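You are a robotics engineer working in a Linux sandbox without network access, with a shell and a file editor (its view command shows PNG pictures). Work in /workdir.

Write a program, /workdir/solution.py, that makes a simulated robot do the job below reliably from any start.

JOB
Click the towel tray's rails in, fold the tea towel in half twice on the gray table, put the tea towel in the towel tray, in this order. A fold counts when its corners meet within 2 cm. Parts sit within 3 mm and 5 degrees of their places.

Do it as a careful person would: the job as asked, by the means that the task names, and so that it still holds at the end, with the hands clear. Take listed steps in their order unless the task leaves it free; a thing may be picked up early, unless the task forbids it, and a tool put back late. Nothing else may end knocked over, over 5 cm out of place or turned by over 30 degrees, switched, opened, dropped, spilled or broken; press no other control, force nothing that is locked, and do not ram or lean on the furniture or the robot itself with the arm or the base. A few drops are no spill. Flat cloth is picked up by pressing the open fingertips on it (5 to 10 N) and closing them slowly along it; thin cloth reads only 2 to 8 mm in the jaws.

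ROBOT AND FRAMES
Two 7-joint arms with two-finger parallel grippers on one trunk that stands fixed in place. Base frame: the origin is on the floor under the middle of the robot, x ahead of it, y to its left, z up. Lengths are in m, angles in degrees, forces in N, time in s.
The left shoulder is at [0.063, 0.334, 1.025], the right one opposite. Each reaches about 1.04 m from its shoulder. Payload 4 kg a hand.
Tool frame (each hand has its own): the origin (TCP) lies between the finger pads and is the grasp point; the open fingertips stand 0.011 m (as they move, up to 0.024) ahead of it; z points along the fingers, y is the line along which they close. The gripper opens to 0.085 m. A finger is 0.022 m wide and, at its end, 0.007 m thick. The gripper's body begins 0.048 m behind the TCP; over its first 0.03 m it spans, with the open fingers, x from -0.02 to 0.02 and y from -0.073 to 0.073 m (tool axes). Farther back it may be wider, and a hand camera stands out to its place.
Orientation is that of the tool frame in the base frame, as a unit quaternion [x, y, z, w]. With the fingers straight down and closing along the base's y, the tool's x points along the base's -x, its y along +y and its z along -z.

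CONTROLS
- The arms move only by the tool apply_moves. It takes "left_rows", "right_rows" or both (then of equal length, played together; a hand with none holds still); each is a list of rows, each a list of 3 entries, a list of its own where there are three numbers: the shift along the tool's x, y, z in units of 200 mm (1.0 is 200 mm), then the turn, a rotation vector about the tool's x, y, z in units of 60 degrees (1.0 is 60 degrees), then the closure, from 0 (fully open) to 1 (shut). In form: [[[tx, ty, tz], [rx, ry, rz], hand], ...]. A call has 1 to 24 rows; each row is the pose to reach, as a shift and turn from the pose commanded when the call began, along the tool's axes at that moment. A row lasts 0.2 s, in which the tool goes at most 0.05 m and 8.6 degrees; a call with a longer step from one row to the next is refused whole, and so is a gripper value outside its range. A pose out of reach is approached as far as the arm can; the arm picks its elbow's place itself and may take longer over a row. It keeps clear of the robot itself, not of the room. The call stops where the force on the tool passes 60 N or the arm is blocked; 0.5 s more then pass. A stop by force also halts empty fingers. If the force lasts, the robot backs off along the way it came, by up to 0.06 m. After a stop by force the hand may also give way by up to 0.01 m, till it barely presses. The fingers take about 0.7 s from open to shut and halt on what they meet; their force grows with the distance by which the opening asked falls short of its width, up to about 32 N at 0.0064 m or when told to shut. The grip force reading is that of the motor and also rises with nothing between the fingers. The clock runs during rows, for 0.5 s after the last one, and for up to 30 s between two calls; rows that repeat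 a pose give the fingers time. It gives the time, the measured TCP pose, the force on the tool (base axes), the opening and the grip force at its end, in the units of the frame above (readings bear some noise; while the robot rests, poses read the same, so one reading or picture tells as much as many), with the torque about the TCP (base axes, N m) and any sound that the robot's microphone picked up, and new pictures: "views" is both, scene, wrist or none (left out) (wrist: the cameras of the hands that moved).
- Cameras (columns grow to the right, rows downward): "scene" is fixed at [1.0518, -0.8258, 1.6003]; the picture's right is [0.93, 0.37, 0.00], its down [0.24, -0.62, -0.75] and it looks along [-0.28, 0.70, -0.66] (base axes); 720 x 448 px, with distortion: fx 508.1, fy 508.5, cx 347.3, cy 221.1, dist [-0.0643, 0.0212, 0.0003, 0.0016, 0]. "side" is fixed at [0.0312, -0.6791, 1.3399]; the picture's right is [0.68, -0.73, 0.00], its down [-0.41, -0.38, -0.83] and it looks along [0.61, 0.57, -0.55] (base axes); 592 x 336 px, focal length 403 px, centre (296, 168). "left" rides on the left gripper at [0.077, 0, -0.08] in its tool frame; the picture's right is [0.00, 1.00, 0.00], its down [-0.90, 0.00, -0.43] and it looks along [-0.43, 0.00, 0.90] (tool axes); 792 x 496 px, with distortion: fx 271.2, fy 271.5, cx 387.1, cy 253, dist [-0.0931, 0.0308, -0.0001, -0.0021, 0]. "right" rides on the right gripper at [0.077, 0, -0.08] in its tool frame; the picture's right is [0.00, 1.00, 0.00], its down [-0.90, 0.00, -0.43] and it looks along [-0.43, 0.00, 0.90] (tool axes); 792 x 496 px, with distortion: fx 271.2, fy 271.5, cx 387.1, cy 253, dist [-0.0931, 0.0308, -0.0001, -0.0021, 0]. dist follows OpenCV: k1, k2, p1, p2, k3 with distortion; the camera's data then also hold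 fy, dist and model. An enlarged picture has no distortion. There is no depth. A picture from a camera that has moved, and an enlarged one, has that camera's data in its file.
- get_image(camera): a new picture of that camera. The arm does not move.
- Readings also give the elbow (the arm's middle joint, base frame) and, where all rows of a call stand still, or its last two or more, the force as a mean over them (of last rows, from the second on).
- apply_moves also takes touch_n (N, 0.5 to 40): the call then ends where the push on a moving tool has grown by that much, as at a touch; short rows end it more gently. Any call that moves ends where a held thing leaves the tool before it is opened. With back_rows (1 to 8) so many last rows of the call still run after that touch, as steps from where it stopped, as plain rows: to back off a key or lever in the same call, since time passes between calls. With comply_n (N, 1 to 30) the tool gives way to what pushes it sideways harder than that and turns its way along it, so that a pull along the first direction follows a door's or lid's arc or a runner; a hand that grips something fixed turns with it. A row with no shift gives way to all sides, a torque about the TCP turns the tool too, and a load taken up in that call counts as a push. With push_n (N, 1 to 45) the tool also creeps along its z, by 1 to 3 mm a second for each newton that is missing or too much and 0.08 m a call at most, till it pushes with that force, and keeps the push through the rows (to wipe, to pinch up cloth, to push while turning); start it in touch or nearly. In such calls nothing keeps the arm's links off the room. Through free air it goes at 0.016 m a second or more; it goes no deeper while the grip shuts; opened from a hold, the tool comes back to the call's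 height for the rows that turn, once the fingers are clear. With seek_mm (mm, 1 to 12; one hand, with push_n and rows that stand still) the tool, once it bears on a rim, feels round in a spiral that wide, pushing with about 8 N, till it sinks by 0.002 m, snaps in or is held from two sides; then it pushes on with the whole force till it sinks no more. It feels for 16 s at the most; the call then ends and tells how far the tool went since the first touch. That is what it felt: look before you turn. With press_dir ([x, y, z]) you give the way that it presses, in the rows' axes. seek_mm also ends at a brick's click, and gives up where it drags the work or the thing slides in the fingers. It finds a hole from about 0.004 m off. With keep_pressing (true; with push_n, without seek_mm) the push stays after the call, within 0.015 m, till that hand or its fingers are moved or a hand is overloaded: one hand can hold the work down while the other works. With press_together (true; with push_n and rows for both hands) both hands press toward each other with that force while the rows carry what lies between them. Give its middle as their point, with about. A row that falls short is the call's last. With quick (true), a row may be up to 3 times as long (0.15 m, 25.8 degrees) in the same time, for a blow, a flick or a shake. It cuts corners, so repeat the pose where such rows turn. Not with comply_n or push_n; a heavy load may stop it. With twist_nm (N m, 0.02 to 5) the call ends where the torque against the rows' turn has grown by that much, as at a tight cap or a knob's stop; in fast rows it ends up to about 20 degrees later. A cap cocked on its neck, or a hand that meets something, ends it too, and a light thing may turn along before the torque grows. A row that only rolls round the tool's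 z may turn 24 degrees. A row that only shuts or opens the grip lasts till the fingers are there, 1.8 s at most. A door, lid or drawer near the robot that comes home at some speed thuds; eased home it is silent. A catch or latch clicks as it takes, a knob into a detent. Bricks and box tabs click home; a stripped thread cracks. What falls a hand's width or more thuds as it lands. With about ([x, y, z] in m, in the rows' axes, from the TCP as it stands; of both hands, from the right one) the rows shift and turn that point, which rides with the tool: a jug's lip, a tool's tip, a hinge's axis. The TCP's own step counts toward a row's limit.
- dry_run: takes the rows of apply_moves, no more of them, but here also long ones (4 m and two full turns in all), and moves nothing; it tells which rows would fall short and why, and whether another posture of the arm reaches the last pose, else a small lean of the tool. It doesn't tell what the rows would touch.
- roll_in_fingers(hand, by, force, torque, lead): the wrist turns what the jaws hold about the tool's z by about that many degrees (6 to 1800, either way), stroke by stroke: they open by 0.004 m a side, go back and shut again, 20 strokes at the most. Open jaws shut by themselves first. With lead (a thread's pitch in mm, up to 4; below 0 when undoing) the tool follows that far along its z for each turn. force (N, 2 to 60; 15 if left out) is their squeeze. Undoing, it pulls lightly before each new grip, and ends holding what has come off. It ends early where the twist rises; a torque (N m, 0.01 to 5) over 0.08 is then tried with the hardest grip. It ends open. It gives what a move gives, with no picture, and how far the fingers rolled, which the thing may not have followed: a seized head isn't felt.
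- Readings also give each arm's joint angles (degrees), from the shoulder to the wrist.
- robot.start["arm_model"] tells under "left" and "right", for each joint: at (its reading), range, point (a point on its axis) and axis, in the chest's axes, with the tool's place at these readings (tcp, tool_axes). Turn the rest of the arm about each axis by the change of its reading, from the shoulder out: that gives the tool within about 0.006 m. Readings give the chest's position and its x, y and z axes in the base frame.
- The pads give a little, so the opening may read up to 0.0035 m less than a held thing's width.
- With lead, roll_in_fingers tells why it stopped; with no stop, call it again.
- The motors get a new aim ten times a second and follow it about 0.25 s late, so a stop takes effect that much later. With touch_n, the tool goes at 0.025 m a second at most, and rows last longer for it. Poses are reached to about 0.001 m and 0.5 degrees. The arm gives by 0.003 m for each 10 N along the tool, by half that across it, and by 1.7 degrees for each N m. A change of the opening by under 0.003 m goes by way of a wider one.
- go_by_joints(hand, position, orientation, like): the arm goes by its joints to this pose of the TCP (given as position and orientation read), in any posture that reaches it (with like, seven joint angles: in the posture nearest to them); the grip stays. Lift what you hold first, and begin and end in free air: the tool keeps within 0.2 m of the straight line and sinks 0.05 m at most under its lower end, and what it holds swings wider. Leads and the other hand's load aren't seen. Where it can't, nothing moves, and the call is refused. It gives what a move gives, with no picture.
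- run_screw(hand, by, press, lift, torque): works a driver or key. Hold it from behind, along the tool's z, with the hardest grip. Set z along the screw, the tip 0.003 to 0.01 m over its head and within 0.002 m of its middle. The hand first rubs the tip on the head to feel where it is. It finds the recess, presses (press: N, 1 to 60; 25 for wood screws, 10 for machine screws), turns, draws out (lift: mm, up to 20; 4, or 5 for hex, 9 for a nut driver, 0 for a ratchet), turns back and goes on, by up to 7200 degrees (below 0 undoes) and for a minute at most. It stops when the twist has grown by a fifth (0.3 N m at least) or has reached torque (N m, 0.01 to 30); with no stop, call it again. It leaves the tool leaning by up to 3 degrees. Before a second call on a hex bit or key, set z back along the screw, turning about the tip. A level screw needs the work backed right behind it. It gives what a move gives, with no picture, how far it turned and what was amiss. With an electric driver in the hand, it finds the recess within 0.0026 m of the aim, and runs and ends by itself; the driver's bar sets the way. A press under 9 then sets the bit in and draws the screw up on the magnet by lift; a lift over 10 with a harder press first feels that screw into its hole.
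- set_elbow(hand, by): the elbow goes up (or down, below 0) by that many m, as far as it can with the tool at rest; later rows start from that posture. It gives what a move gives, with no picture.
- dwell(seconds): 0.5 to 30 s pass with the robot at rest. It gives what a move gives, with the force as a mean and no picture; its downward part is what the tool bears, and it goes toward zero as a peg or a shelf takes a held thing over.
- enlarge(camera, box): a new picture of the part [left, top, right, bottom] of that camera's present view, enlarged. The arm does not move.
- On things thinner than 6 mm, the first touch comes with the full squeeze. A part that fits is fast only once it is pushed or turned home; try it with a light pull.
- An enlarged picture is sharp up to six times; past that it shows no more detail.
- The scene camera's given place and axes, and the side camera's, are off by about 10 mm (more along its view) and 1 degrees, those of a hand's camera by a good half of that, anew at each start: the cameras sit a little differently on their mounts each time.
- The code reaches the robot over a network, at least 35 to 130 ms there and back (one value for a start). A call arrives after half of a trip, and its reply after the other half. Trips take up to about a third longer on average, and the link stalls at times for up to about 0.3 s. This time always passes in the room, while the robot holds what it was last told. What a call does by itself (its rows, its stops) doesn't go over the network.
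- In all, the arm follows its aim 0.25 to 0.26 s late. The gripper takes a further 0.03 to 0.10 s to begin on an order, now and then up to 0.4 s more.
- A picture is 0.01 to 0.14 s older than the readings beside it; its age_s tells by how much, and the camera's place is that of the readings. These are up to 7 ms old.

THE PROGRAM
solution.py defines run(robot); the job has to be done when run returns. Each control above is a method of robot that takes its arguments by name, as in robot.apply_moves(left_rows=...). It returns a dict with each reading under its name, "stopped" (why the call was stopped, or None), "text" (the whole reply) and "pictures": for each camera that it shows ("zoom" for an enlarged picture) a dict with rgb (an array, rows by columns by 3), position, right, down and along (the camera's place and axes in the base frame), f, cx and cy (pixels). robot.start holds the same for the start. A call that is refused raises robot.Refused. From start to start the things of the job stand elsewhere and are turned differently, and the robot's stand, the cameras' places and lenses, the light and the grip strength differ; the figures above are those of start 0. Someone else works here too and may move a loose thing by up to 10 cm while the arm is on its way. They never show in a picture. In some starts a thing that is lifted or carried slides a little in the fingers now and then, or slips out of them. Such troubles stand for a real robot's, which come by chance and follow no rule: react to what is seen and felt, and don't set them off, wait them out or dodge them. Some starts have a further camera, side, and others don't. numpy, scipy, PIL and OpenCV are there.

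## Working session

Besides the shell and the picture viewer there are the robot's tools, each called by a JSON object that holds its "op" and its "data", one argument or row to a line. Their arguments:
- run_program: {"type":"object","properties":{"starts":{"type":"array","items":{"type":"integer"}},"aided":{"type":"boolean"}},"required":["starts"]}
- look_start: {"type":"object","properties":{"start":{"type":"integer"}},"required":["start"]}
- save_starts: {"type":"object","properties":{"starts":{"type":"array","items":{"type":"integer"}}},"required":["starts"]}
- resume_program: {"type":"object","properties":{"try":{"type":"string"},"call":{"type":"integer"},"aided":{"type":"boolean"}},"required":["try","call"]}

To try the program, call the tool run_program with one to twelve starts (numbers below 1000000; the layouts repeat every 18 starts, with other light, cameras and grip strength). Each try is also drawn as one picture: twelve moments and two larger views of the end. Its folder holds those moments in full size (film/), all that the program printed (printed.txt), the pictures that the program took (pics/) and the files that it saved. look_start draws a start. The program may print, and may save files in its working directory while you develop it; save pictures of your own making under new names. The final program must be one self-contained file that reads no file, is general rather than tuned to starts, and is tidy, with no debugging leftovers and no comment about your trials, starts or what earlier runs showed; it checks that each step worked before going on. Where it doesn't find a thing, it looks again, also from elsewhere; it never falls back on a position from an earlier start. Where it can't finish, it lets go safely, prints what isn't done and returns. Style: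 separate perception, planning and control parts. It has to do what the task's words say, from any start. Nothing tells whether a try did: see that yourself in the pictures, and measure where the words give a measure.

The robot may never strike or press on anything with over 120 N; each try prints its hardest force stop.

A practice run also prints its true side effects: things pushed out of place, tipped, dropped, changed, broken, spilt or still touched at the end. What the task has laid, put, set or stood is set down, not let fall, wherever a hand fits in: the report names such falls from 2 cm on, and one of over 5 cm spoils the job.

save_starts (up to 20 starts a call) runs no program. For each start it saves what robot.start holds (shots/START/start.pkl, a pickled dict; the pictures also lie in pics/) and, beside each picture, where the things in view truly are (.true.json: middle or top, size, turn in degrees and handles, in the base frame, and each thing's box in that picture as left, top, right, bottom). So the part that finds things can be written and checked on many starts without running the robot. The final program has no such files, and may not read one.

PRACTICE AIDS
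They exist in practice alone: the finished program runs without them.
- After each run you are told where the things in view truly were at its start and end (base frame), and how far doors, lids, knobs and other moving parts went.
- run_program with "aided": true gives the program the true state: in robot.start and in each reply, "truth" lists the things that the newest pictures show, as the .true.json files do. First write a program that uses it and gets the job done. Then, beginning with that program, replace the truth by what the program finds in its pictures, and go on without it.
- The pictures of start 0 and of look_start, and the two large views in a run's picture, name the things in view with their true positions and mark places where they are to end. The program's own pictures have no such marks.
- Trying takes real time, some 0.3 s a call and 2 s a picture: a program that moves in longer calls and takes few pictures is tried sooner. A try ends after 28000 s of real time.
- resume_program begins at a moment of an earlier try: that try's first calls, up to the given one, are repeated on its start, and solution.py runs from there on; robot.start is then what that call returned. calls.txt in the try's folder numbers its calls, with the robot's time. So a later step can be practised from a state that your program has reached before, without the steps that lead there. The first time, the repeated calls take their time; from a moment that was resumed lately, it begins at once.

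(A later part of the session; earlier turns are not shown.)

```bash
cd /workdir && ./tws 084_start16; ./lg 084_start16 "JAWS\|pat\|corner" 220 | tail -40
```

```text
084_start16 m0.95 m0.94 
  01 0s 32
  p24 f0 [0.471 0.477 0.34  0.336 0.585 0.579] rag 0.005 open 0.99 
  p38 f1 [0.46  0.476 0.172 0.17  0.503 0.493] rag 0.015 gap 9 
  p47 f1 [0.173 0.171 0.467 0.451 0.476 0.504] rag 0.012 gap 10 
     JAWS[0.003,0.0026] true [[935,129,743],[477,120,744],[470,117,744],[934,128,741]] 
     far[[0.762,-0.036],[0.754,0.14]][[0.761,-0.038],[0.756,0.136]] true [[751,132,743],[520,120,980],[519,118,991],[750,132,741]] 
  p69 f2 [0.178 0.168 0.244 0.244 0.298 0.3  ] rag 0.004 gap 15 [[-8,1,-6],[0,0,0],[3,0,2],[-10,2,-7]] 
  p76 f2 [0.181 0.168 0.246 0.246 0.301 0.302] rag 0.007 gap 15 [[-9,0,-6],[0,0,0],[3,-1,2],[-10,1,-7]] 
     JAWSpat true [[732,158,742],[741,158,748],[744,157,749],[730,160,741]] 
     JAWS0.0041 true [[648,216,742],[657,218,748],[660,218,750],[646,216,741]] 
  p105 f2 [0.16  0.167 0.234 0.231 0.285 0.284] rag 0.005 gap 8 [[4,1,5],[0,0,0],[-1,1,-2],[2,-1,6]]  
JAWS [0.003,0.0026]
JAWS pat
JAWS 0.0041
```

```bash
cd /workdir && cat src/74_towel.py
```

```text
class TowelHandling:
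    """Looks at the towel, takes hold of it, slides it and lays it down."""

    LAYER_GAP = 0.0012
    SHELF_OPENING = 0.05

    def __init__(self, bench):
        self.bench, self.arms = bench, bench.arms

    def look(self, xy, height, hand="left", yaw=0.0, level=0.002):
        """The towel as seen from above. The camera follows it if it is not at this place."""
        bench = self.bench
        for shift in (0.2, -0.4, 0.0):
            bench.travel({hand: overhead_pose(hand, xy, height, yaw), other_hand(hand): parking_pose(other_hand(hand))},
                         opening=FULL_OPENING, rest=3)
            sheet = find_towel(self.arms.look(hand), level)
            if sheet is not None and (norm(sheet.middle - xy) < 0.3 * height or not shift):
                log('sheet',FOLDS(),sheet.corners.round(3).tolist(),np.array([sheet.span(*p) for p in EDGES+DIAGONALS]).round(3),'rag %.3f'%sheet.raggedness())
                return sheet
            xy = xy + [0, shift] if sheet is None else sheet.middle
        raise Trouble("the towel was not found")

    def far_end(self):
        """Where the strip ends beyond the raised hands. Each camera sees the corner on the other side.

        The x is that of the open side, on the left, since the folded side stands up a little.
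        """
        from_left, from_right = (find_towel(self.arms.look(hand, masked=False), beyond=self.arms.aim[hand].position[0] + 0.09)
                                 for hand in HANDS)
        if from_left is None or from_right is None:
            raise Trouble("the towel's far end was not found")
        log('far',from_left.corners[2:].round(3).tolist(),from_right.corners[2:].round(3).tolist())
        return ((from_left.corners[3, 0] + from_right.corners[3, 0]) / 2,
                (from_left.corners[2, 1] + from_right.corners[3, 1]) / 2)

    def check_hold(self, hands, layers=1):
        if min(self.arms.gap(hand) for hand in hands) < 0.5 * layers * self.LAYER_GAP:
            raise Trouble("the fingers have no hold of the towel")

    def propped(self, hand):
        """Whether a fold stands crosswise in the jaws. They then hold the outer layer only."""
        return self.arms.gap(hand) > 4.1 * self.LAYER_GAP

    def pinch(self, left, right, flat_sheet=None):
        """Gather a pleat that runs through two places, one for each hand. Gives the hanger."""
        arms, line = self.arms, unit(left - right)
        camera_side = -line if norm(left - right) > 0.3 else line
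        self.bench.come_down({"left": (left, hand_axes(angle_of(camera_side))),
                              "right": (right, hand_axes(angle_of(-camera_side)))}, PLEAT, 0.006)
        if flat_sheet and not all(flat_sheet.matches(arms.look(hand)) for hand in HANDS):
            raise Trouble("the towel has moved")
        widths = [*[PLEAT] * 4, *np.linspace(PLEAT, 0, 9), 0]
        arms.press_along({hand: [(arms.aim[hand].backed(tip_length(width) - tip_length(PLEAT)), width) for width in widths]
                          for hand in HANDS}, 6)
        self.check_hold(HANDS, 2)
        ease = 0.0015 * np.append(line, 0)
        return Hanger({"left": arms.pose("left").moved(-ease), "right": arms.pose("right").moved(ease)},
                      above((left + right) / 2, 0.002), angle_of(line))

    def stroke(self, strokes):
        plan = share_strokes(strokes, self.bench.table)
        if plan:
            self.bench.drag(plan, 0.012)

    def lift(self, hanger, stations, step=0.022):
        self.arms.move(hanger.through(stations), step=step, rest=3)
        self.check_hold(hanger.poses)

    def lay(self, hanger, stations):
        self.arms.move(hanger.through(stations), step=0.015)
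        self.arms.grip(hanger.poses, 0.028, rows=4)

    def lift_off(self, hands):
        self.arms.withdraw({hand: self.arms.aim[hand].moved([0.015, 0, 0.06]) for hand in hands})

    def slide(self, places, opening, *legs):
        """Press the fingertips on the towel at their places, and move it through legs of (pivot, shift, turn)."""
        arms = self.arms
        self.bench.come_down(places, opening, 0.007)
        arms.press_along({hand: [(arms.aim[hand], opening)] * 4 for hand in places}, 5.5)
        for pivot, shift, turn in legs:
            shares = np.linspace(0, 1, 2 + int(max(norm(shift) / 0.006, abs(turn) / 2.4)))
            arms.press_along({hand: [(arms.aim[hand].swung(pivot, share * turn).moved(share * np.append(shift, 0)), opening)
                                     for share in shares] for hand in places}, 5.5)
        arms.rise(places)

    def pat(self, xy):
        self.slide({"left": (xy, hand_axes(0, 10))}, 0.0)

    def slide_packet(self, xy, pivot, shift, turn=0.0):
        self.slide({"left": (xy, hand_axes(-turn / 2))}, 0.08, (pivot, shift, turn))

    def _shelve(self, hanger, stations):
        """Paths that lead the lower fingertips of the opened hands through these stations."""
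        return {hand: [on_lower_pad(pose, self.SHELF_OPENING) for pose in path]
                for hand, path in hanger.through(stations).items()}

    def _bite(self, poses):
        """Rows that shut the upper fingers onto the lower ones, which stay where they are."""
        return {hand: [(on_lower_pad(pose, width), width) for width in np.linspace(self.SHELF_OPENING, 0, 8)]
                for hand, pose in poses.items()}

    def take_corners(self, sheet):
        """Take the corners of the strip's overhanging end. Gives the hanger and its station."""
        arms = self.arms
        hanger, stations = jaws_at_corners(sheet.between(0, 1)[1], self.bench.table)
        self.bench.park(*HANDS)
        for hand in HANDS:
            arms.assume(hand, sideways_pose(hand), arms.SIDEWAYS)
        arms.move({hand: [pose] for hand, pose in hanger.at(*stations[0]).items()}, opening=self.SHELF_OPENING)
        arms.move(self._shelve(hanger, stations), step=0.015, rest=2)
        arms.play(self._bite(hanger.at(*stations[-1])))
        self.check_hold(HANDS, 3)
        return hanger, stations[-1]

    def take_at_edge(self, sheet):
        """Slide the packet's fold off the table into the right hand's waiting jaws. Gives the hanger and its station."""
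        arms, bench = self.arms, self.bench
        fold = sheet.between(0, 1)
        hanger, stations = jaws_at_edge(fold[1], bench.table)
        bench.park(*HANDS)
        bench.travel(hanger.at(*stations[0]), opening=self.SHELF_OPENING)
        arms.place("right", *self._shelve(hanger, stations)["right"])
        bite = self._bite(hanger.at(*stations[-1]))
        for push, turn in ((fold[0] - stations[-1][0] + 0.046, PACKET_TURN), (0.006, 5), (0.006, 5)):
            if not arms.opening["right"]:
                arms.play({"right": bite["right"][::-1]})
            self.slide_packet(fold + [0.13, 0], fold, [-push, 0], turn)
            arms.play(bite)
            if not self.propped("right"):
                break
        bench.park("left")
        self.check_hold(["right"], 4)
        return hanger, stations[-1]

    def let_go(self):
        """Lay what the hands still hold on the table, and take them away."""
        arms, table = self.arms, self.bench.table
        holding = [hand for hand in HANDS if arms.opening[hand] == 0 and arms.gap(hand) > self.LAYER_GAP / 2
                   and arms.aim[hand].position[2] > TABLE_Z + 0.04]
        with suppress(Trouble):
            if holding:
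                ahead = max(0, table.front + 0.12 - min(arms.aim[hand].position[0] for hand in holding))
                arms.try_move({hand: [arms.aim[hand].moved([ahead, 0, 0])] for hand in holding}, step=0.02, touch_n=8)
                arms.try_move({hand: [arms.aim[hand].raised(TABLE_Z + 0.04 - arms.aim[hand].position[2])]
                               for hand in holding}, step=0.02, touch_n=5)
        self.bench.clear_hands()


class TowelFolding:
    """Spreads the towel, folds it to a strip and then to a packet, and lays that in the tray.

    For the first fold the towel is lifted along its middle line, so that its halves hang together.
    A pinch from above gets only the top layer, so after that the towel is taken where it overhangs the table.
    """

    ATTEMPTS = 6
    FLATNESS = (0.008, 0.009, 0.011, 0.013)

    def __init__(self, bench):
        self.bench, self.arms, self.hands = bench, bench.arms, TowelHandling(bench)
        self.step = self._fold_lengthwise

    def run(self):
        for _ in range(self.ATTEMPTS):
            try:
                while self.step:
                    self.step()
                break
            except Trouble as trouble:
                print(f"Towel: {trouble}; looking again.")
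                self.hands.let_go()
        else:
            raise Trouble("the towel is not in the tray" if self.step == self._put_in_tray else "it is not folded twice")
        self._check_tray()

    def _ahead(self, distance):
        """The place in the towel's lane that lies this far from the table's front edge."""
        return np.array([self.bench.table.front + distance, towel_lane(self.bench.tray)])

    def _strip_place(self):
        table = self.bench.table
        return np.array([table.front - OVERHANG + TOWEL[0] / 2, strip_lane(self.bench.tray, table)])

    def _start_over(self, reason):
        self.step = self._fold_lengthwise
        return Trouble(reason)

    def _shake_out(self, sheet):
        """Hang the towel from its near corners and let those go over the table's edge. What is turned over drops open."""
        hands = self.hands
        hanger = hands.pinch(*(sheet.inside(corner + [0.03, 0], 0.024) for corner in sheet.corners[:2]))
        laying = way_back_over_edge(*self._ahead(0))
        hands.lift(hanger, way_up(hanger, laying[0]))
        hands.lay(hanger, laying)
        self.arms.rise(HANDS)

    def _swing_end_off_table(self, sheet, end):
        """Slide the towel round till one end hangs off the table and drops open, and back again."""
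        sheet, goal = sheet.facing(-90 * end), self._ahead(0.092) + [0, 0.02]
        far, middle, near = (sheet.between(2, 3) - back * heading(sheet.yaw) for back in (0.04, TOWEL[0] / 2, 0.308))
        self.hands.slide(turning_holds(far, near), 0.0, (middle, goal - middle, -sheet.yaw), (goal, [0.01, 0], -90 * end))

    def _spread(self):
        """Pull the corners apart. If that does not make the towel flat, let it drop open and pull again."""
        place, tried = self._ahead(0.035 + TOWEL[1] / 2), []
        for tolerance in self.FLATNESS:
            spreading = Spreading(rectangle(place, TOWEL), tolerance, FAR_EDGE if tried else None)
            while not spreading.done(sheet := self.hands.look(place + [0.01, 0], 0.43)):
                if spreading.stuck(sheet):
                    break
                self.hands.stroke(spreading.next_strokes(sheet))
                log('pull',spreading.pulled[-1])
            else:
                return sheet
            tried.append(tucked_end(sheet, tried))
            log('pull sweep',tried[-1]+1)
            if tried[-1]:
                self._swing_end_off_table(sheet, tried[-1])
            else:
                self._shake_out(sheet)
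        raise Trouble("the towel would not lie flat")

    def _fold_lengthwise(self):
        hands, sheet = self.hands, self._spread()
        left, right = sheet.between(0, 3), sheet.between(1, 2)
        inset = 0.014 * unit(left - right)
        hanger = hands.pinch(left - inset, right + inset, sheet)
        laying = way_ahead_over_edge(*self._ahead(0))
        hands.lift(hanger, way_up(hanger, laying[0]))
        hands.lay(hanger, laying)
        self.step = self._turn_strip
        hands.lift_off(HANDS)

    def _slide_end_over_edge(self, sheet):
        """Slide the strip so that it points straight ahead and overhangs the table. Tells whether it had to.

        An end that droops or rucks up makes the strip look short, and its place that much less sure.
        """
        near, far = sheet.side(0, 1), sheet.side(2, 3)
        middle, doubt = (near + far) / 2, max(0, TOWEL[0] - norm(far - near)) / 2
        shift = self._strip_place() - middle
        amiss = abs(sheet.yaw) > 2.5 or abs(shift[0]) > 0.005 + doubt or abs(shift[1]) > 0.02
        if amiss:
            holds = turning_holds(middle + 0.145 * heading(sheet.yaw), middle - 0.175 * heading(sheet.yaw))
            self.hands.slide(holds, 0.0, (middle, shift, -sheet.yaw))
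        return amiss

    def _turn_strip(self):
        """Check the first fold, draw the strip straight by its ends if need be, and give it a quarter turn."""
        place = self._ahead(0.128)
        for _ in range(3):
            sheet = self.hands.look(place + [0.02, 0], 0.33)
            if lies_flat(sheet, STRIP, 0.018) and norm(sheet.middle - place) < 0.04:
                self.step = self._fold_across
                self._slide_end_over_edge(sheet.facing(90))
                return
            self.hands.stroke([(end + 0.03 * unit(sheet.middle - end), place + [0, side * (TOWEL[0] / 2 - 0.026)])
                               for end, side in ((sheet.between(0, 3), 1), (sheet.between(1, 2), -1))])
        raise self._start_over("the corners of the first fold do not meet")

    def _strip_at_edge(self):
        for _ in range(4):
            sheet = self.hands.look(self._strip_place() - [0.027, 0], 0.36, yaw=-90)
            if not lies_flat(sheet, STRIP[::-1] - [0, 0.02], 0.045):
                break
            if not self._slide_end_over_edge(sheet):
                return sheet
        raise self._start_over("the strip does not lie straight")

    def _fold_across(self):
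        hands, sheet = self.hands, self._strip_at_edge()
        hanger, station = hands.take_corners(sheet)
        lifting = way_up_from_edge(station)
        hands.lift(hanger, lifting, step=0.015)
        laying = way_onto_end(*hands.far_end())
        hands.lay(hanger, lifting[-1:] + laying[:-1])
        self.step = self._put_in_tray
        self.arms.try_move(hanger.through(laying[-2:]), step=0.012)
        self.bench.park(*HANDS)

    def _packet_at_edge(self):
        """Check the second fold, and slide the packet till that fold lies along the table's front edge."""
        goal = np.array([self.bench.table.front + 0.005 + PACKET[1] / 2, 0.08])
        for _ in range(4):
            sheet = self.hands.look(goal + [0.06, -0.02], 0.33)
            if not lies_flat(sheet, PACKET, 0.022):
                raise self._start_over("the corners of the second fold do not meet")
            if abs(sheet.yaw) < 4 and abs(sheet.middle[0] - goal[0]) < 0.012 and abs(sheet.middle[1] - goal[1]) < 0.03:
                return sheet
            self.hands.slide_packet(sheet.middle, sheet.middle, goal - sheet.middle, -sheet.yaw)
        raise Trouble("the towel would not slide to the table's edge")

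    def _put_in_tray(self):
        bench, hands = self.bench, self.hands
        sheet = self._packet_at_edge()
        hands.pat(sheet.inside(sheet.corners[3], 0.012))
        hanger, station = hands.take_at_edge(sheet)
        lifting = way_off_edge(station, bench.tray.xy[1])
        hands.lift(hanger, lifting)
        bench.locate_tray_from_left()
        hands.lay(hanger, lifting[-1:] + way_into_tray(bench.tray, bench.table))
        self.step = None
        hands.lift_off(["right"])

    def _check_tray(self):
        """The outline of the towel is too large or askew unless its corners meet."""
        tray = self.bench.tray
        sheet = self.hands.look(tray.xy + [0.02, 0], 0.33, "right", level=TRAY_FLOOR + 0.004)
        if tray.distance(sheet.outline).max() > -SLOT_INSET:
            raise Trouble("the towel hangs over a rail")
        if not lies_flat(sheet, PACKET, 0.022):
            raise Trouble("the corners no longer meet")
```

```bash
cd /workdir && cat src/42_plan_towel.py src/24_towel.py
```

```text
def tip_length(opening):
    """How far the fingertips stand ahead of the TCP."""
    return TIP - 0.013 * (opening / FULL_OPENING) ** 2.3


def touching(xy, height, axes, opening=0.0):
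    """The pose that has the lowest edge of the fingertips at this height over a place."""
    edge = -np.clip(8 * axes[2, 0], -1, 1) * FINGER_HALF_WIDTH
    return Pose(above(xy, height) - axes @ [edge, 0, tip_length(opening)], axes)


def on_lower_pad(shut, opening):
    """The pose of an opened hand whose lower fingertip is where it would be in this pose with the fingers shut."""
    return Pose(shut.point([0, np.sign(shut.axes[2, 1]) * opening / 2, TIP - tip_length(opening)]), shut.axes)


def overhead_pose(hand, xy, height, yaw=0.0):
    """A pose whose camera sees the table all round a place, with the fingers out of the way."""
    for shortfall in np.arange(0, 0.4, 0.01):
        pose = camera_over(xy - [shortfall, 0], height, turning([0, -np.degrees(shortfall / height), 0]) @ hand_axes(yaw, 4))
        if within_reach(hand, pose, 0.015):
            break
    return pose


def rectangle(middle, size):
    """Corners of a rectangle with its first side along y, in the order of a sheet's."""
    return middle + np.array([[-1, 1], [-1, -1], [1, -1], [1, 1]]) * size[::-1] / 2


STRIP, PACKET = TOWEL * [1, 0.5], TOWEL[::-1] / 2
PLEAT, OVERHANG, PACKET_TURN = 0.045, 0.025, 15


def towel_lane(tray):
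    """The y at which the towel is worked on: between the arms, and clear of the tray."""
    return max(0.02, tray.xy[1] + TRAY_HALF[1] + 0.055 + TOWEL[0] / 2)


def strip_lane(tray, table):
    """The y at which the strip is folded. The left elbow then needs room from the wall and what is fixed to it."""
    return np.clip(table.wall - 0.56, tray.xy[1] + 0.36, tray.xy[1] + 0.39)


FAR_EDGE = (3, 2)
EDGES = ((0, 1), FAR_EDGE, (1, 2), (0, 3))
DIAGONALS = ((0, 2), (1, 3))


def slack(sheet, goal):
    """By how much each edge and diagonal of the sheet is shorter than that of the goal."""
    return {pair: norm(goal[pair[0]] - goal[pair[1]]) - sheet.span(*pair) for pair in EDGES + DIAGONALS}


def lies_flat(sheet, size, tolerance):
    """Whether the sheet is a smooth rectangle of this size."""
    short = slack(sheet, rectangle(sheet.middle, size))
    return (max(abs(short[pair]) for pair in EDGES) < tolerance and sheet.raggedness() < tolerance + 0.003
            and abs(short[DIAGONALS[0]] - short[DIAGONALS[1]]) < 2.5 * tolerance)


class Spreading:
    """Chooses the pairs of strokes, each (start, end), that smooth the towel out onto a goal."""

    def __init__(self, goal, tolerance, first_pair=None):
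        self.goal, self.tolerance, self.first_pair = goal, tolerance, first_pair
        self.pulled, self.stretched = [], set()

    def done(self, sheet):
        return lies_flat(sheet, TOWEL, self.tolerance) and norm(sheet.corners - self.goal).max() < 0.03

    def stuck(self, sheet):
        """Whether more strokes are of no use. An edge that stays short when pulled has an end turned over."""
        short = slack(sheet, self.goal)
        shortest = max(EDGES, key=short.get)
        limit = self.tolerance if shortest in self.pulled[-1:] else 0.016
        return len(self.pulled) > 7 or (shortest in self.stretched and short[shortest] > limit)

    def next_strokes(self, sheet):
        """Pull the two corners that need it most. Pairs just pulled wait for the others."""
        short, off = slack(sheet, self.goal), norm(sheet.corners - self.goal)
        need = {pair: short[pair] * (1 if pair in EDGES else 0.4) + 0.15 * off[list(pair)].sum() + 0.003 for pair in short}
        for age, pair in enumerate(reversed(self.pulled[-3:])):
            need[pair] *= 0.25 * (age + 1)
        return self._pull(sheet, self.first_pair if self.first_pair and not self.pulled else max(need, key=need.get))

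    def _pull(self, sheet, pair):
        """Draw two corners apart, a little beyond their goals."""
        goal, strokes = self.goal, []
        self.pulled.append(pair)
        if sheet.area > 0.8 * TOWEL.prod():
            self.stretched.add(pair)
        for corner, other in (pair, pair[::-1]):
            start = sheet.inside(sheet.corners[corner], 0.016 if sheet.area > 0.4 * TOWEL.prod() else 0.012)
            inward = unit(unit(goal[corner - 1] - goal[corner]) + unit(goal[corner - 3] - goal[corner]))
            end = goal[corner] + inward * norm(start - sheet.corners[corner]) + 0.004 * unit(goal[corner] - goal[other])
            strokes.append((start, end))
        return strokes


def tucked_end(sheet, tried):
    """The end, left (1) or right (-1), that is less square and so more likely turned over. 0 if no length is missing."""
    if min(sheet.span(0, 1), sheet.span(3, 2)) > TOWEL[0] - 0.008 or sheet.area < 0.7 * TOWEL.prod():
        return 0
    along = MAP.xy[sheet.cells] @ unit(sheet.between(0, 3) - sheet.between(1, 2))

    def fullness(end):
        return np.sum(end * along > np.max(end * along) - 0.05) * MAP.cell ** 2 / (0.05 * TOWEL[1])

    return min((-1, 1), key=lambda end: fullness(end) + 0.05 * tried.count(end))


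def stroke_attitudes(hand, stroke, table):
    """The attitudes, each as (cost, lean, axes), in which this hand can draw its fingertips along a stroke."""
    outward = angle_of(np.mean(stroke, axis=0) - SHOULDER[hand][:2])
    for turn, lean in itertools.product((0, -25, 25), range(4, 53, 6)):
        axes = hand_axes(outward + turn, lean)
        poses = [touching(xy, height, axes) for xy in stroke for height in (0, 0.08)]
        if all(usable(hand, pose, table, spare=0.008) for pose in poses):
            crowding = max(0, max(elbow_at(hand, pose, 30)[1] for pose in poses) + 0.06 - table.wall)
            yield lean + 0.2 * abs(turn) + 1000 * crowding, lean, axes


def share_strokes(strokes, table):
    """Give each hand one of two strokes, as (start, end, axes), so that the arms keep clear of each other."""
    plans = []
    for order in (strokes, strokes[::-1]):
        options = [list(stroke_attitudes(hand, stroke, table)) for hand, stroke in zip(HANDS, order)]
        for (left_cost, left_lean, left), (right_cost, right_lean, right) in itertools.product(*options):
            plans.append((left_cost + right_cost + 2 * max(0, abs(left_lean - right_lean) - 12),
                          {"left": (*order[0], left), "right": (*order[1], right)}))
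    for _, plan in sorted(plans, key=lambda entry: entry[0]):
        if all(clearance({hand: touching(start + share * (end - start), 0, axes)
                          for hand, (start, end, axes) in plan.items()}) > 0.03 for share in (0, 0.5, 1)):
            return plan
    return None


class Hanger:
    """Hands that hold the towel's top edge and move as one body."""

    def __init__(self, poses, middle, yaw):
        self.poses, self.middle, self.yaw = poses, middle, yaw

    def at(self, x, y, height, yaw, pitch):
        """The poses with the held edge here, and the fingers tipped forward by `pitch` or as far as reach demands."""
        for angle in np.arange(pitch, pitch + 60, 2):
            turn = turning(-angle * np.append(heading(yaw), 0)) @ turning((yaw - self.yaw) * UP)
            poses = {hand: Pose(above((x, y), height) + turn @ (pose.position - self.middle), turn @ pose.axes)
                     for hand, pose in self.poses.items()}
            if all(within_reach(hand, pose, 0.012) for hand, pose in poses.items()):
                break
        return poses

    def through(self, stations):
        """Paths through stations (x, y, height, yaw, pitch), starting from the first."""
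        stations = np.array(stations, float)
        steps = [self.at(*(start + share * (end - start))) for start, end in zip(stations, stations[1:])
                 for share in np.linspace(0, 1, 2 + int(norm((end - start)[:3]) / 0.06))[1:]]
        return {hand: [step[hand] for step in steps] for hand in self.poses}


def way_up(hanger, station):
    """Stations that lift the towel straight off the table and take it to a station."""
    x, y, z = hanger.middle
    return [(x, y, z - TABLE_Z, hanger.yaw, 0), (x, y, station[2] + 0.015, hanger.yaw, 0), station]


def way_back_over_edge(edge, y):
    """Stations that lay the hanging towel down toward the robot, till its held edge is off the table."""
    drop = TOWEL[1] - PLEAT
    return [(edge + ahead, y, height, 90, 0)
            for ahead, height in ((drop + 0.055, drop + 0.025), (drop - 0.025, drop - 0.025), (0.015, 0.015), (-0.012, 0.012))]


def way_ahead_over_edge(edge, y):
    """Stations that draw two hanging layers onto the table. Its edge wipes their corners flat."""
    drop = (TOWEL[1] - PLEAT) / 2 + 0.01
    return [(edge + ahead, y, height, 90, 0)
            for ahead, height in ((-0.055, drop + 0.015), (-0.055, drop - 0.06), (0.05, drop - 0.06), (drop + 0.05, 0.008))]


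def turning_holds(far, near):
    """How the fingertips bear on two places, so that the arms stay apart as they turn their line straight ahead."""
    yaw = angle_of(far - near)
    leader, side = ("left", 1) if yaw > -45 else ("right", -1)
    return {leader: (far, hand_axes(yaw - 30 * side, 35)), other_hand(leader): (near, hand_axes(yaw - 15 * side, 22))}


def jaws_at_corners(y, table):
    """Both hands as shelves for the corners of the strip's overhanging end, and the stations that lead there.

    They pass in front of the end and come up from below, since it droops.
    """
    x = table.front - 0.015
    hanger = Hanger({hand: Pose(above((x, y + aside), 0), hand_axes(yaw, 60)).backed(TIP)
                     for hand, aside, yaw in (("left", 0.06, -90), ("right", -0.037, 90))}, above((x, y), 0), 90)
    return hanger, [(x + ahead, y, height, 90, 82)
                    for ahead, height in ((-0.01, 0.14), (-0.025, 0.06), (-0.03, -0.035), (0, -0.035), (-0.012, -0.004), (0, -0.001))]


def way_up_from_edge(start):
    """Stations that raise the strip's end, and draw half of the strip up with it."""
    x, y = start[:2]
    return [start, *((x + ahead, y, height, 90, pitch) for ahead, height, pitch in (
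        (-0.015, 0.04, 55), (-0.035, 0.1, 20), (-0.064, 0.17, 0), (-0.044, 0.235, 0), (0.036, 0.235, 0)))]


def way_onto_end(x, y):
    """Stations that lay the held end of the strip on the other one. The last one brushes it flat."""
    return [(x + ahead, y, height, 90, 0) for ahead, height in ((-0.096, 0.08), (-0.017, 0.025), (0.029, 0.025))]


def jaws_at_edge(y, table):
    """The right hand as a shelf at the table's front edge, and the stations that lead there.

    It comes in aslant, since straight on its wrist would meet the trunk. The packet is turned a little to face it.
    """
    x, yaw = table.front - 0.014, 90 + PACKET_TURN
    hanger = Hanger({"right": Pose(above((x, y + 0.01), 0), hand_axes(90, 30)).backed(TIP)}, above((x, y), 0), 90)
    return hanger, [(x + ahead, y + 0.012, height, yaw, pitch) for ahead, height, pitch in (
        (0.03, 0.12, 25), (-0.02, 0.06, 60), (-0.01, 0.01, 96), (0.002, -0.003, 96))]


def way_off_edge(start, goal_y):
    """Stations that draw the folded towel off the table's edge and carry it along in front of the table."""
    x, y, _, yaw, _ = start
    return [start, (x - 0.015, y, 0.04, yaw, 65), (x - 0.03, y, 0.14, yaw, 25), (x - 0.035, y, 0.25, yaw, 0),
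            (x - 0.035, goal_y, 0.25, 90, 0)]


def way_into_tray(tray, table):
    """Stations that draw the folded towel up over the table's edge and the near rail into the tray."""
    edge = table.front - tray.xy[0]
    return [(*tray.at(along), height, 90 + tray.yaw, 0) for along, height in (
        (edge - 0.05, 0.25), (edge - 0.05, 0.11), (-0.13, 0.11), (-0.06, 0.07), (0.02, 0.03), (0.08, 0.024))]


def closed(cells, radius):
    """The cells with all gaps narrower than twice the radius filled."""
    return ndimage.distance_transform_edt(ndimage.distance_transform_edt(~cells) < radius / MAP.cell) >= radius / MAP.cell


def green_cells(view, height):
    """The map cells that show the towel's green checks, and all that the view shows."""
    green, seen = view.sample(view.greenness, MAP.level(height))
    return ndimage.binary_opening((green > 0.55) & seen), seen


def towel_cells(view, height, checks, seen):
    """The map cells that the towel covers, its pale stripes included."""
    level = MAP.level(height)
    if not checks.any():
        return checks
    away = ndimage.distance_transform_edt(~checks) * MAP.cell
    plain = seen & ~ndimage.binary_dilation(view.sample(view.light_wood | view.dark_wood, level)[0] > 0.5, iterations=2)
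    red, green, blue = cv2.split(view.sample(cv2.GaussianBlur(view.colour, (0, 0), 0.7), level)[0])
    bare = (plain & (away > 1.3 * STRIPE) & (green > 0.5)).astype(float)

    def excess(values):
        return values - ndimage.gaussian_filter(values * bare, 4) / (ndimage.gaussian_filter(bare, 4) + 1e-6)

    paleness = excess((2 * green - red - blue) / (green + 0.1)) / 0.12 + np.clip(excess(green) - 0.1, 0, 1) / 0.2
    cells = closed(checks | ndimage.binary_opening(plain & (away < 1.25 * STRIPE) & (paleness > 0.55)), STRIPE)
    return ndimage.binary_fill_holes(largest_patch(cells))


def polygon_area(points):
    x, y = np.moveaxis(np.asarray(points), -1, 0)
    return (x * np.roll(y, -1, -1) - y * np.roll(x, -1, -1)).sum(axis=-1) / 2


class Sheet:
    """The towel as seen from above. Its corners run anticlockwise: near left, near right, far right, far left."""

    def __init__(self, cells, checks):
        self.cells, self.checks = cells, checks
        self.area = cells.sum() * MAP.cell ** 2
        self.middle = MAP.xy[cells].mean(axis=0)
        self.depth = ndimage.distance_transform_edt(cells) * MAP.cell
        contours, _ = cv2.findContours(cells.astype(np.uint8), cv2.RETR_EXTERNAL, cv2.CHAIN_APPROX_NONE)
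        outline = MAP.corner + MAP.cell * max(contours, key=len)[:, 0, ::-1]
        self.outline = outline if polygon_area(outline) > 0 else outline[::-1]
        self.corners = np.array([self._sharpened(index) for index in self._widest_four()])
        self.facing(0)

    def facing(self, yaw):
        """Count the corners as seen when looking this way."""
        ahead, left = heading(yaw), heading(yaw + 90)
        self.corners = max((np.roll(self.corners, turn, 0) for turn in range(4)),
                           key=lambda c: (c[0] - c[1] + c[3] - c[2]) @ left + (c[2] - c[1] + c[3] - c[0]) @ ahead)
        return self

    def _widest_four(self):
        """The four points of the outline that span the most area."""
        hull = np.sort(cv2.convexHull((self.outline * 1000).astype(np.float32), returnPoints=False).ravel())
        fours = np.array(list(itertools.combinations(hull[::1 + len(hull) // 50], 4)))
        return fours[np.argmax(polygon_area(self.outline[fours]))]

    def _sharpened(self, index):
        """Where the edges on either side of a blunt corner meet, if they are straight."""
        lines = []
        for side in (-1, 1):
            edge = self.outline.take(index + side * np.arange(6, 30), axis=0, mode="wrap")
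            normal = np.linalg.svd(edge - edge.mean(axis=0))[2][1]
            normal *= np.sign(normal @ (edge.mean(axis=0) - self.middle))
            lines.append([*normal, normal @ edge.mean(axis=0) + MAP.cell / 2])
        meeting = np.linalg.lstsq(np.array(lines)[:, :2], np.array(lines)[:, 2], rcond=None)[0]
        return meeting if norm(meeting - self.outline[index]) < 0.012 else self.outline[index]

    @property
    def yaw(self):
        return angle_of(self.corners[2:].sum(axis=0) - self.corners[:2].sum(axis=0))

    def between(self, first, second):
        return (self.corners[first] + self.corners[second]) / 2

    def span(self, first, second):
        return norm(self.corners[first] - self.corners[second])

    def side(self, first, second):
        """The middle of the outline between two corners, whatever the corners themselves do."""
        away = norm(self.outline - self.between(first, second))
        return np.median(self.outline[away < away.min() + 0.3 * self.span(first, second)], axis=0)

    def raggedness(self):
        """How far the outline strays from the straight sides between the corners."""
        sides = (self.corners * 1000).astype(np.float32)
        return max(abs(cv2.pointPolygonTest(sides, tuple(point * 1000), True)) for point in self.outline) / 1000

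    def inside(self, point, depth):
        """The place nearest to a point that lies at least this far within the outline."""
        places = MAP.xy[self.depth >= min(depth, self.depth.max())]
        return places[np.argmin(norm(places - point))]

    def matches(self, view):
        """Whether a close view shows the checks where they were."""
        checks, seen = green_cells(view, 0.002)
        near = seen & (norm(MAP.xy - view.origin[:2]) < 0.12) & ndimage.maximum_filter(self.cells | checks, 9)
        log('match',near.sum(),np.mean((checks == self.checks)[near]))
        return near.any() and np.mean((checks == self.checks)[near]) > 0.78


def find_towel(view, height=0.002, beyond=0.0):
    """The towel at this height over the table, or the part of it that lies beyond some x."""
    checks, seen = green_cells(view, height)
    cells = towel_cells(view, height, checks & (MAP.xy[..., 0] > beyond), seen)
    return Sheet(cells, checks) if cells.sum() * MAP.cell ** 2 > 0.008 else None
```

```bash
cd /workdir && rm -rf src_v5 && cp -r src src_v5 && (cat dev/t_all.py; echo; echo "TowelFolding.ATTEMPTS=2") | ./mk && python3 -m py_compile solution.py && cat dev/t_all.py && cat src/70_bench.py src/60_ctl.py src/90_run.py
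```

```text
_run=run
def run(robot): _run(Spy(robot))
# ---------------------------------------------------------------------------------------------
# The job
# ---------------------------------------------------------------------------------------------

class Bench:
    """Takes the cameras round the table and keeps what they found."""

    FREE_HEIGHT = TABLE_Z + 0.11

    def __init__(self, arms):
        self.arms = arms
        self.table = None
        self.tray = None
        self.filled_seats = set()
        self.rails, self.strays = [], []
        self.missed = None
        self.cloth = np.zeros(MAP.xy.shape[:2], bool)

    def _routes(self, goals):
        """Paths over everything on the table, and the least room that they leave between the arms."""
        paths = {}
        for hand, goal in goals.items():
            start = self.arms.aim[hand]
            ends = [drawn_in(hand, pose.raised(max(0, self.FREE_HEIGHT - pose.position[2]))) for pose in (start, goal)]
            paths[hand] = [*swing(hand, *ends), goal]
        rooms = [clearance({**self.arms.aim, **dict(zip(paths, poses))}) for poses in zip(*paths.values())]
        return paths, min(rooms[1:]) - min(0.04, clearance(self.arms.aim), rooms[-1] if len(goals) > 1 else 1)

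    def mind_the_wall(self, hands):
        if "left" in hands and self.arms.elbow_swing("left") > 8:
            self.arms.raise_elbow("left")

    def travel(self, goals, opening=None, rest=0):
        """Take empty hands to their goals. An arm that would be in the way steps aside."""
        self.mind_the_wall(goals)
        paths, room = self._routes(goals)
        if room < -0.005:
            self.park(*(HANDS if len(goals) > 1 else [other_hand(*goals)]))
            paths, _ = self._routes(goals)
        self.arms.move(paths, step=0.045, opening=opening, rest=rest)

    def _stand_down(self):
        """Hands that work from the sides rise apart and go home by the joints, which keeps the elbows in."""
        arms = self.arms
        poses = {hand: arms.aim[hand] for hand in HANDS if arms.posture[hand] is arms.SIDEWAYS}
        if poses:
            arms.withdraw({hand: pose.moved([0, 0.02 * np.sign(SHOULDER[hand][1]), max(0, TABLE_Z + 0.14 - pose.position[2])])
                           for hand, pose in poses.items()})
        for hand in poses:
            arms.assume(hand, sideways_pose(hand), arms.SIDEWAYS)
            arms.unwind(hand, parking_pose(hand))

    def park(self, *hands):
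        self._stand_down()
        goals = {hand: parking_pose(hand) for hand in hands
                 if norm(self.arms.aim[hand].position - parking_pose(hand).position) > 0.02}
        if len(goals) == 1 and self._routes(goals)[1] < -0.005:
            goals = {hand: parking_pose(hand) for hand in HANDS}
        if goals:
            self.arms.move(self._routes(goals)[0], step=0.045)
        for hand, pose in goals.items():
            if self.arms.wound_up(hand):
                self.arms.unwind(hand, pose)

    def clear_hands(self):
        """Open the fingers a little and take both hands up and away, as far as that can be done."""
        for hand in HANDS:
            if self.arms.opening[hand] < 0.02:
                with suppress(Trouble):
                    self.arms.grip([hand], self.arms.gap(hand) + 0.024, rows=3)
        for hand in sorted(HANDS, key=lambda hand: -self.arms.aim[hand].position[2]):
            with suppress(Trouble):
                self.park(hand)

    def come_down(self, places, opening, height=0.007):
        """Bring the fingertips to just over their places, given as (xy, axes)."""
        poses = {hand: touching(xy, height, axes, opening) for hand, (xy, axes) in places.items()}
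        self.travel({hand: pose.raised(0.055) for hand, pose in poses.items()}, opening=opening)
        self.mind_the_wall(places)
        self.arms.move({hand: [pose.raised(0.006), pose] for hand, pose in poses.items()}, step=0.013)

    def drag(self, strokes, step=0.01, opening=0.0, height=0.007):
        """Press the fingertips on what lies at the strokes' starts and draw it along the table."""
        arms = self.arms
        self.come_down({hand: (start, axes) for hand, (start, _, axes) in strokes.items()}, opening, height)
        rows = min(18, 1 + int(max(norm(end - start) for start, end, _ in strokes.values()) / step))
        shares = [*np.zeros(5), *np.linspace(0, 1, rows + 1)]
        arms.press_along({hand: [(arms.aim[hand].moved(share * np.append(end - start, 0)), opening) for share in shares]
                          for hand, (start, end, _) in strokes.items()}, 5.5)
        arms.rise(strokes)

    def view_from(self, hand, pose):
        self.travel({hand: pose}, opening=FULL_OPENING, rest=3)
        return self.arms.look(hand)

    def prepare(self):
        """Find the tray, and learn from it how the hands' cameras sit."""
        for hand in HANDS:
            self.arms.unwind(hand, parking_pose(hand).moved([0, -0.08 if hand == "left" else 0, 0]))
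        for _ in range(3):
            if self._calibrate():
                return
        raise Trouble("the tray could not be measured")

    def _calibrate(self):
        self.park("left")
        self.locate_tray(afresh=True)
        stations = {"right": [((-0.01, 0.14), 0), ((0, 0.12), 90), ((-0.02, 0), 0), ((0, -0.1), -90), ((-0.01, -0.14), 0)],
                    "left": [((-0.02, 0.3), 0), ((-0.02, 0.08), -80), ((-0.03, 0.1), 0)]}
        for hand, offsets in stations.items():
            views = [self.view_from(hand, viewing_pose(hand, self.tray.xy + offset, 0.265, yaw=yaw))
                     for offset, yaw in offsets]
            error, tray, misfit = find_mount_error(views, self.tray, tray_known=hand == "left")
            if misfit > 0.0012 or norm(error[:3]) > 0.025:
                return False
            self.arms.mount_error[hand] = error
            if hand == "right":
                self.tray = tray
                self.park(hand)
        return True

    def locate_tray(self, afresh=False):
        """Measure the tray from above; look for it from elsewhere if it is not where it was."""
        for attempt in range(5):
            if attempt or afresh:
                sight = self.arms.look("scene") if attempt < 2 else \
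                    self.view_from("right", viewing_pose("right", np.array([0.66, 0.2 * attempt - 0.85]), 0.42))
                self.tray = find_tray(sight) or self.tray
            if self.tray is not None:
                view = self.view_from("right", viewing_pose("right", self.tray.xy - [0.01, 0], 0.28))
                rough = find_tray(view)
                if rough is not None:
                    centred = norm(rough.xy - self.tray.xy) < 0.04
                    self.tray, quality = measure_tray(view, rough, len(self.filled_seats) == 4)
                    if centred and (quality > 0.6 or afresh):
                        return view
        raise Trouble("the tray was not found")

    def locate_tray_from_left(self):
        """Measure the assembled tray while the right hand is full."""
        for offset in ([-0.02, 0.28], [0.02, 0.22]):
            view = self.view_from("left", viewing_pose("left", self.tray.xy + offset, 0.36))
            tray, quality = measure_tray(view, find_tray(view) or self.tray, railed=True)
            if quality > 0.6:
                self.tray = tray
                self.park("left")
                return
        raise Trouble("the tray was not found")

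    def survey(self):
        """Look over the whole table for the rails and the towel."""
        self.park("left")
        views = [self.locate_tray()]
        views.append(self.view_from("right", viewing_pose("right", np.array([0.68, self.tray.xy[1] + 0.2]), 0.33)))
        self.park("right")
        views += [self.view_from("left", viewing_pose("left", np.array(xy), 0.33, self.table))
                  for xy in ((0.53, 0.06), (0.68, 0.0), (0.68, 0.2), (0.68, 0.37))]
        area = self.table.area if self.table else MAP.xy[..., 0] < 0.93
        standing = find_standing_rails(views, area & (self.tray.distance(MAP.xy) > 0), self.fitted)
        self.rails = [rail for rail in standing if not (self.missed and alongside(rail, self.missed))]
        self.missed = None
        self.table = self.table or find_table(views, self.rails + [self.tray])
        self.strays = find_stray_rails(views, self.table.area, self.rails + self.fitted)
        del self.strays[max(0, 4 - len(self.rails + self.fitted)):]
        self.cloth = ndimage.binary_fill_holes(ndimage.binary_closing(
            MAP.carve(views, [ndimage.maximum_filter(view.greenness, 9) > 0.5 for view in views], [0.01]), iterations=4))

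    def measure_strays(self):
        """Look at each fallen rail from both sides, to tell how high it lies."""
        measured = []
        for rough in self.strays:
            hand = "left" if rough.xy[1] > 0 else "right"
            self.park(other_hand(hand))
            views = [self.view_from(hand, viewing_pose(hand, rough.at(0, offset) - [0.03, 0], 0.28, self.table))
                     for offset in (-0.15, -0.05, 0.05, 0.15)]
            measured.append(measure_stray_rail(views, rough, self.rails_besides(rough)))
        self.strays = [rail for rail in measured if rail is not None]
        if not self.strays:
            raise Trouble("a fallen rail could not be measured")

    @property
    def fitted(self):
        return [seats(self.tray)[index] for index in self.filled_seats]

    def rails_besides(self, rail):
        return [other for other in self.rails + self.strays + self.fitted if other is not rail]

    def forget(self, rail):
        self.rails, self.strays = ([other for other in rails if other is not rail] for rails in (self.rails, self.strays))

    def heights(self):
        """How high things stand on the map."""
        heights = np.where(self.cloth, 0.06, 0.0)
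        for box in tray_solid(self.tray) + self.rails_besides(None):
            heights = np.maximum(heights, box.top * (box.distance(MAP.xy) < 0))
        return heights


# ---------------------------------------------------------------------------------------------
# Control
# ---------------------------------------------------------------------------------------------

class Trouble(Exception):
    """A step did not work out."""


class Arms:
    """Moves the hands through poses given in the base frame, and reads their senses."""

    ROWS_PER_CALL = 24
    ROW_TURN = 8.0
    RELAXED = {"left": [30, 15, 30, 100, 0, 40, 0], "right": [0, 15, 0, 100, 0, 40, 0]}
    SIDEWAYS = {hand: [-6, 34, 1, 112, 51, -60, 59] for hand in HANDS}

    def __init__(self, robot):
        self.robot = robot
        self.reading = robot.start
        self.aim = {hand: self.pose(hand) for hand in HANDS}
        self.opening = {hand: 0.0 if self.reading[f"{hand}_gripper_force"] > 5 else self.gap(hand) for hand in HANDS}
        self.mount_error = {hand: np.zeros(6) for hand in HANDS}
        self.posture = {hand: self.RELAXED for hand in HANDS}
        self.clicks = 0

    def pose(self, hand):
        return Pose(np.array(self.reading[f"{hand}_position"], float),
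                    Rotation.from_quat(self.reading[f"{hand}_orientation"]).as_matrix())

    def gap(self, hand):
        return self.reading[f"{hand}_finger_gap"]

    def force(self, hand):
        return np.array(self.reading[f"{hand}_force"], float)

    def elbow_swing(self, hand):
        return elbow_swing(hand, self.pose(hand), np.array(self.reading[f"{hand}_elbow"], float))

    def wound_up(self, hand):
        return np.abs(np.subtract(self.reading[f"{hand}_joint angles"], self.RELAXED[hand])[::2]).max() > 30

    def _call(self, control, **arguments):
        try:
            reply = getattr(self.robot, control)(**arguments)
        except self.robot.Refused as refusal:
            raise Trouble(f"the robot refused a call ({refusal})") from refusal
        self.clicks += "snap" in reply["text"]
        return reply

    def look(self, camera, masked=True):
        picture = self._call("get_image", camera=camera)["pictures"][camera]
        if camera not in HANDS:
            return View(picture)
        return View(picture, self.gap(camera) if masked else None, self.mount_error[camera])

    def assume(self, hand, pose, posture):
        """Go to a pose by the joints, ending as near as can be to the joint angles of a posture."""
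        self.reading = self._call(
            "go_by_joints", hand=hand, position=pose.position.tolist(),
            orientation=Rotation.from_matrix(pose.axes).as_quat().tolist(), like=posture[hand])
        self.aim[hand], self.posture[hand] = self.pose(hand), posture

    def unwind(self, hand, pose):
        self.assume(hand, pose, self.RELAXED)

    def raise_elbow(self, hand):
        self.reading = self._call("set_elbow", hand=hand, by=0.2)

    def play(self, tracks, **options):
        """Run (pose, opening) rows for one or both hands. Tells whether they all ran to their end."""
        for first in range(0, len(next(iter(tracks.values()))), self.ROWS_PER_CALL):
            parts = {hand: track[first:first + self.ROWS_PER_CALL] for hand, track in tracks.items()}
            rows = {f"{hand}_rows": [self._row(hand, *step) for step in part] for hand, part in parts.items()}
            self.reading = self._call("apply_moves", **rows, **options)
            cut_short = bool(self.reading["stopped"]) or "out of reach" in self.reading["text"]
            for hand, part in parts.items():
                self.aim[hand], self.opening[hand] = part[-1]
                if cut_short or "push_n" in options or "comply_n" in options:
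                    self.aim[hand] = self._aim_under_load(hand)
            if cut_short:
                return False
        return True

    def _row(self, hand, pose, opening):
        aim = self.aim[hand]
        return [((pose.position - aim.position) @ aim.axes / 0.2).tolist(), (aim.turn_to(pose) / 60).tolist(),
                float(np.clip(1 - opening / FULL_OPENING, 0, 1))]

    def _aim_under_load(self, hand):
        """The commanded pose, told from the measured one and from how far the arm gives way."""
        pose, force = self.pose(hand), self.force(hand)
        return pose.moved(-pose.axes @ (force @ pose.axes * [1.5e-4, 1.5e-4, 3e-4])) if norm(force) > 2.5 else pose

    def try_move(self, paths, step=0.04, opening=None, rest=0, **options):
        """Lead the hands through their lists of poses in step, and hold still for `rest` rows."""
        tracks = {hand: [] for hand in paths}
        last = {hand: self.aim[hand] for hand in paths}
        for goals in zip(*paths.values()):
            count = max(max(norm(goal.position - last[hand].position) / step,
                            norm(last[hand].turn_to(goal)) / self.ROW_TURN) for hand, goal in zip(paths, goals))
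            count = max(1, int(np.ceil(count)))
            for hand, goal in zip(paths, goals):
                width = self.opening[hand] if opening is None else opening
                tracks[hand] += [(last[hand].toward(goal, (row + 1) / count), width) for row in range(count)]
                last[hand] = goal
        return self.play({hand: track + track[-1:] * rest for hand, track in tracks.items()}, **options)

    def move(self, paths, **options):
        if not self.try_move(paths, **options):
            raise Trouble(self.reading["stopped"] or "a pose was out of reach")

    def place(self, hand, *poses, **options):
        """Move one hand and take out what it misses its last pose by."""
        self.move({hand: poses}, rest=2, **options)
        for _ in range(2):
            self.aim[hand] = self.pose(hand)
            if norm(self.aim[hand].position - poses[-1].position) < 0.0004 \
                    and norm(self.aim[hand].turn_to(poses[-1])) < 0.15:
                break
            self.move({hand: poses[-1:]}, rest=1)

    def grip(self, hands, opening, rows=1, rest=0, **options):
        """Take the fingers to this opening, spread over so many rows."""
        return self.play({hand: [(self.aim[hand], width) for width in
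                                 [*np.linspace(self.opening[hand], opening, rows + 1)[1:], *[opening] * rest]]
                          for hand in hands}, **options)

    def press_along(self, tracks, force, **options):
        """Run rows while pushing down with this force."""
        down = unit(sum(-UP @ self.aim[hand].axes for hand in tracks))
        return self.play(tracks, push_n=force, press_dir=down.tolist(), **options)

    def press(self, hand, force, rows, **options):
        return self.press_along({hand: [(self.aim[hand], self.opening[hand])] * rows}, force, **options)

    def withdraw(self, goals):
        """Take empty hands out of the work. Cloth that slides off the fingers, or the other arm, may halt them once."""
        if not self.try_move({hand: [drawn_in(hand, goal)] for hand, goal in goals.items()}, step=0.02):
            apart = 0.03 * ("other arm" in self.reading["text"])
            self.move({hand: [drawn_in(hand, goal.moved([0, apart * np.sign(SHOULDER[hand][1]), 0]))]
                       for hand, goal in goals.items()}, step=0.02)

    def rise(self, hands, height=0.05):
        self.withdraw({hand: self.aim[hand].raised(height) for hand in hands})


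def run(robot):
    bench = Bench(Arms(robot))
    left_to_do = "the rails are not all clicked in, and the towel is neither folded nor in the tray"
    try:
        bench.prepare()
        TrayAssembly(bench).run()
        left_to_do = "the rails are in, but the towel does not lie folded twice in the tray"
        TowelFolding(bench).run()
        print("Done: the rails are clicked in and the towel lies in the tray, folded twice.")
    except Trouble as trouble:
        print(f"Not done: {left_to_do} ({trouble}).")
    bench.clear_hands()
```

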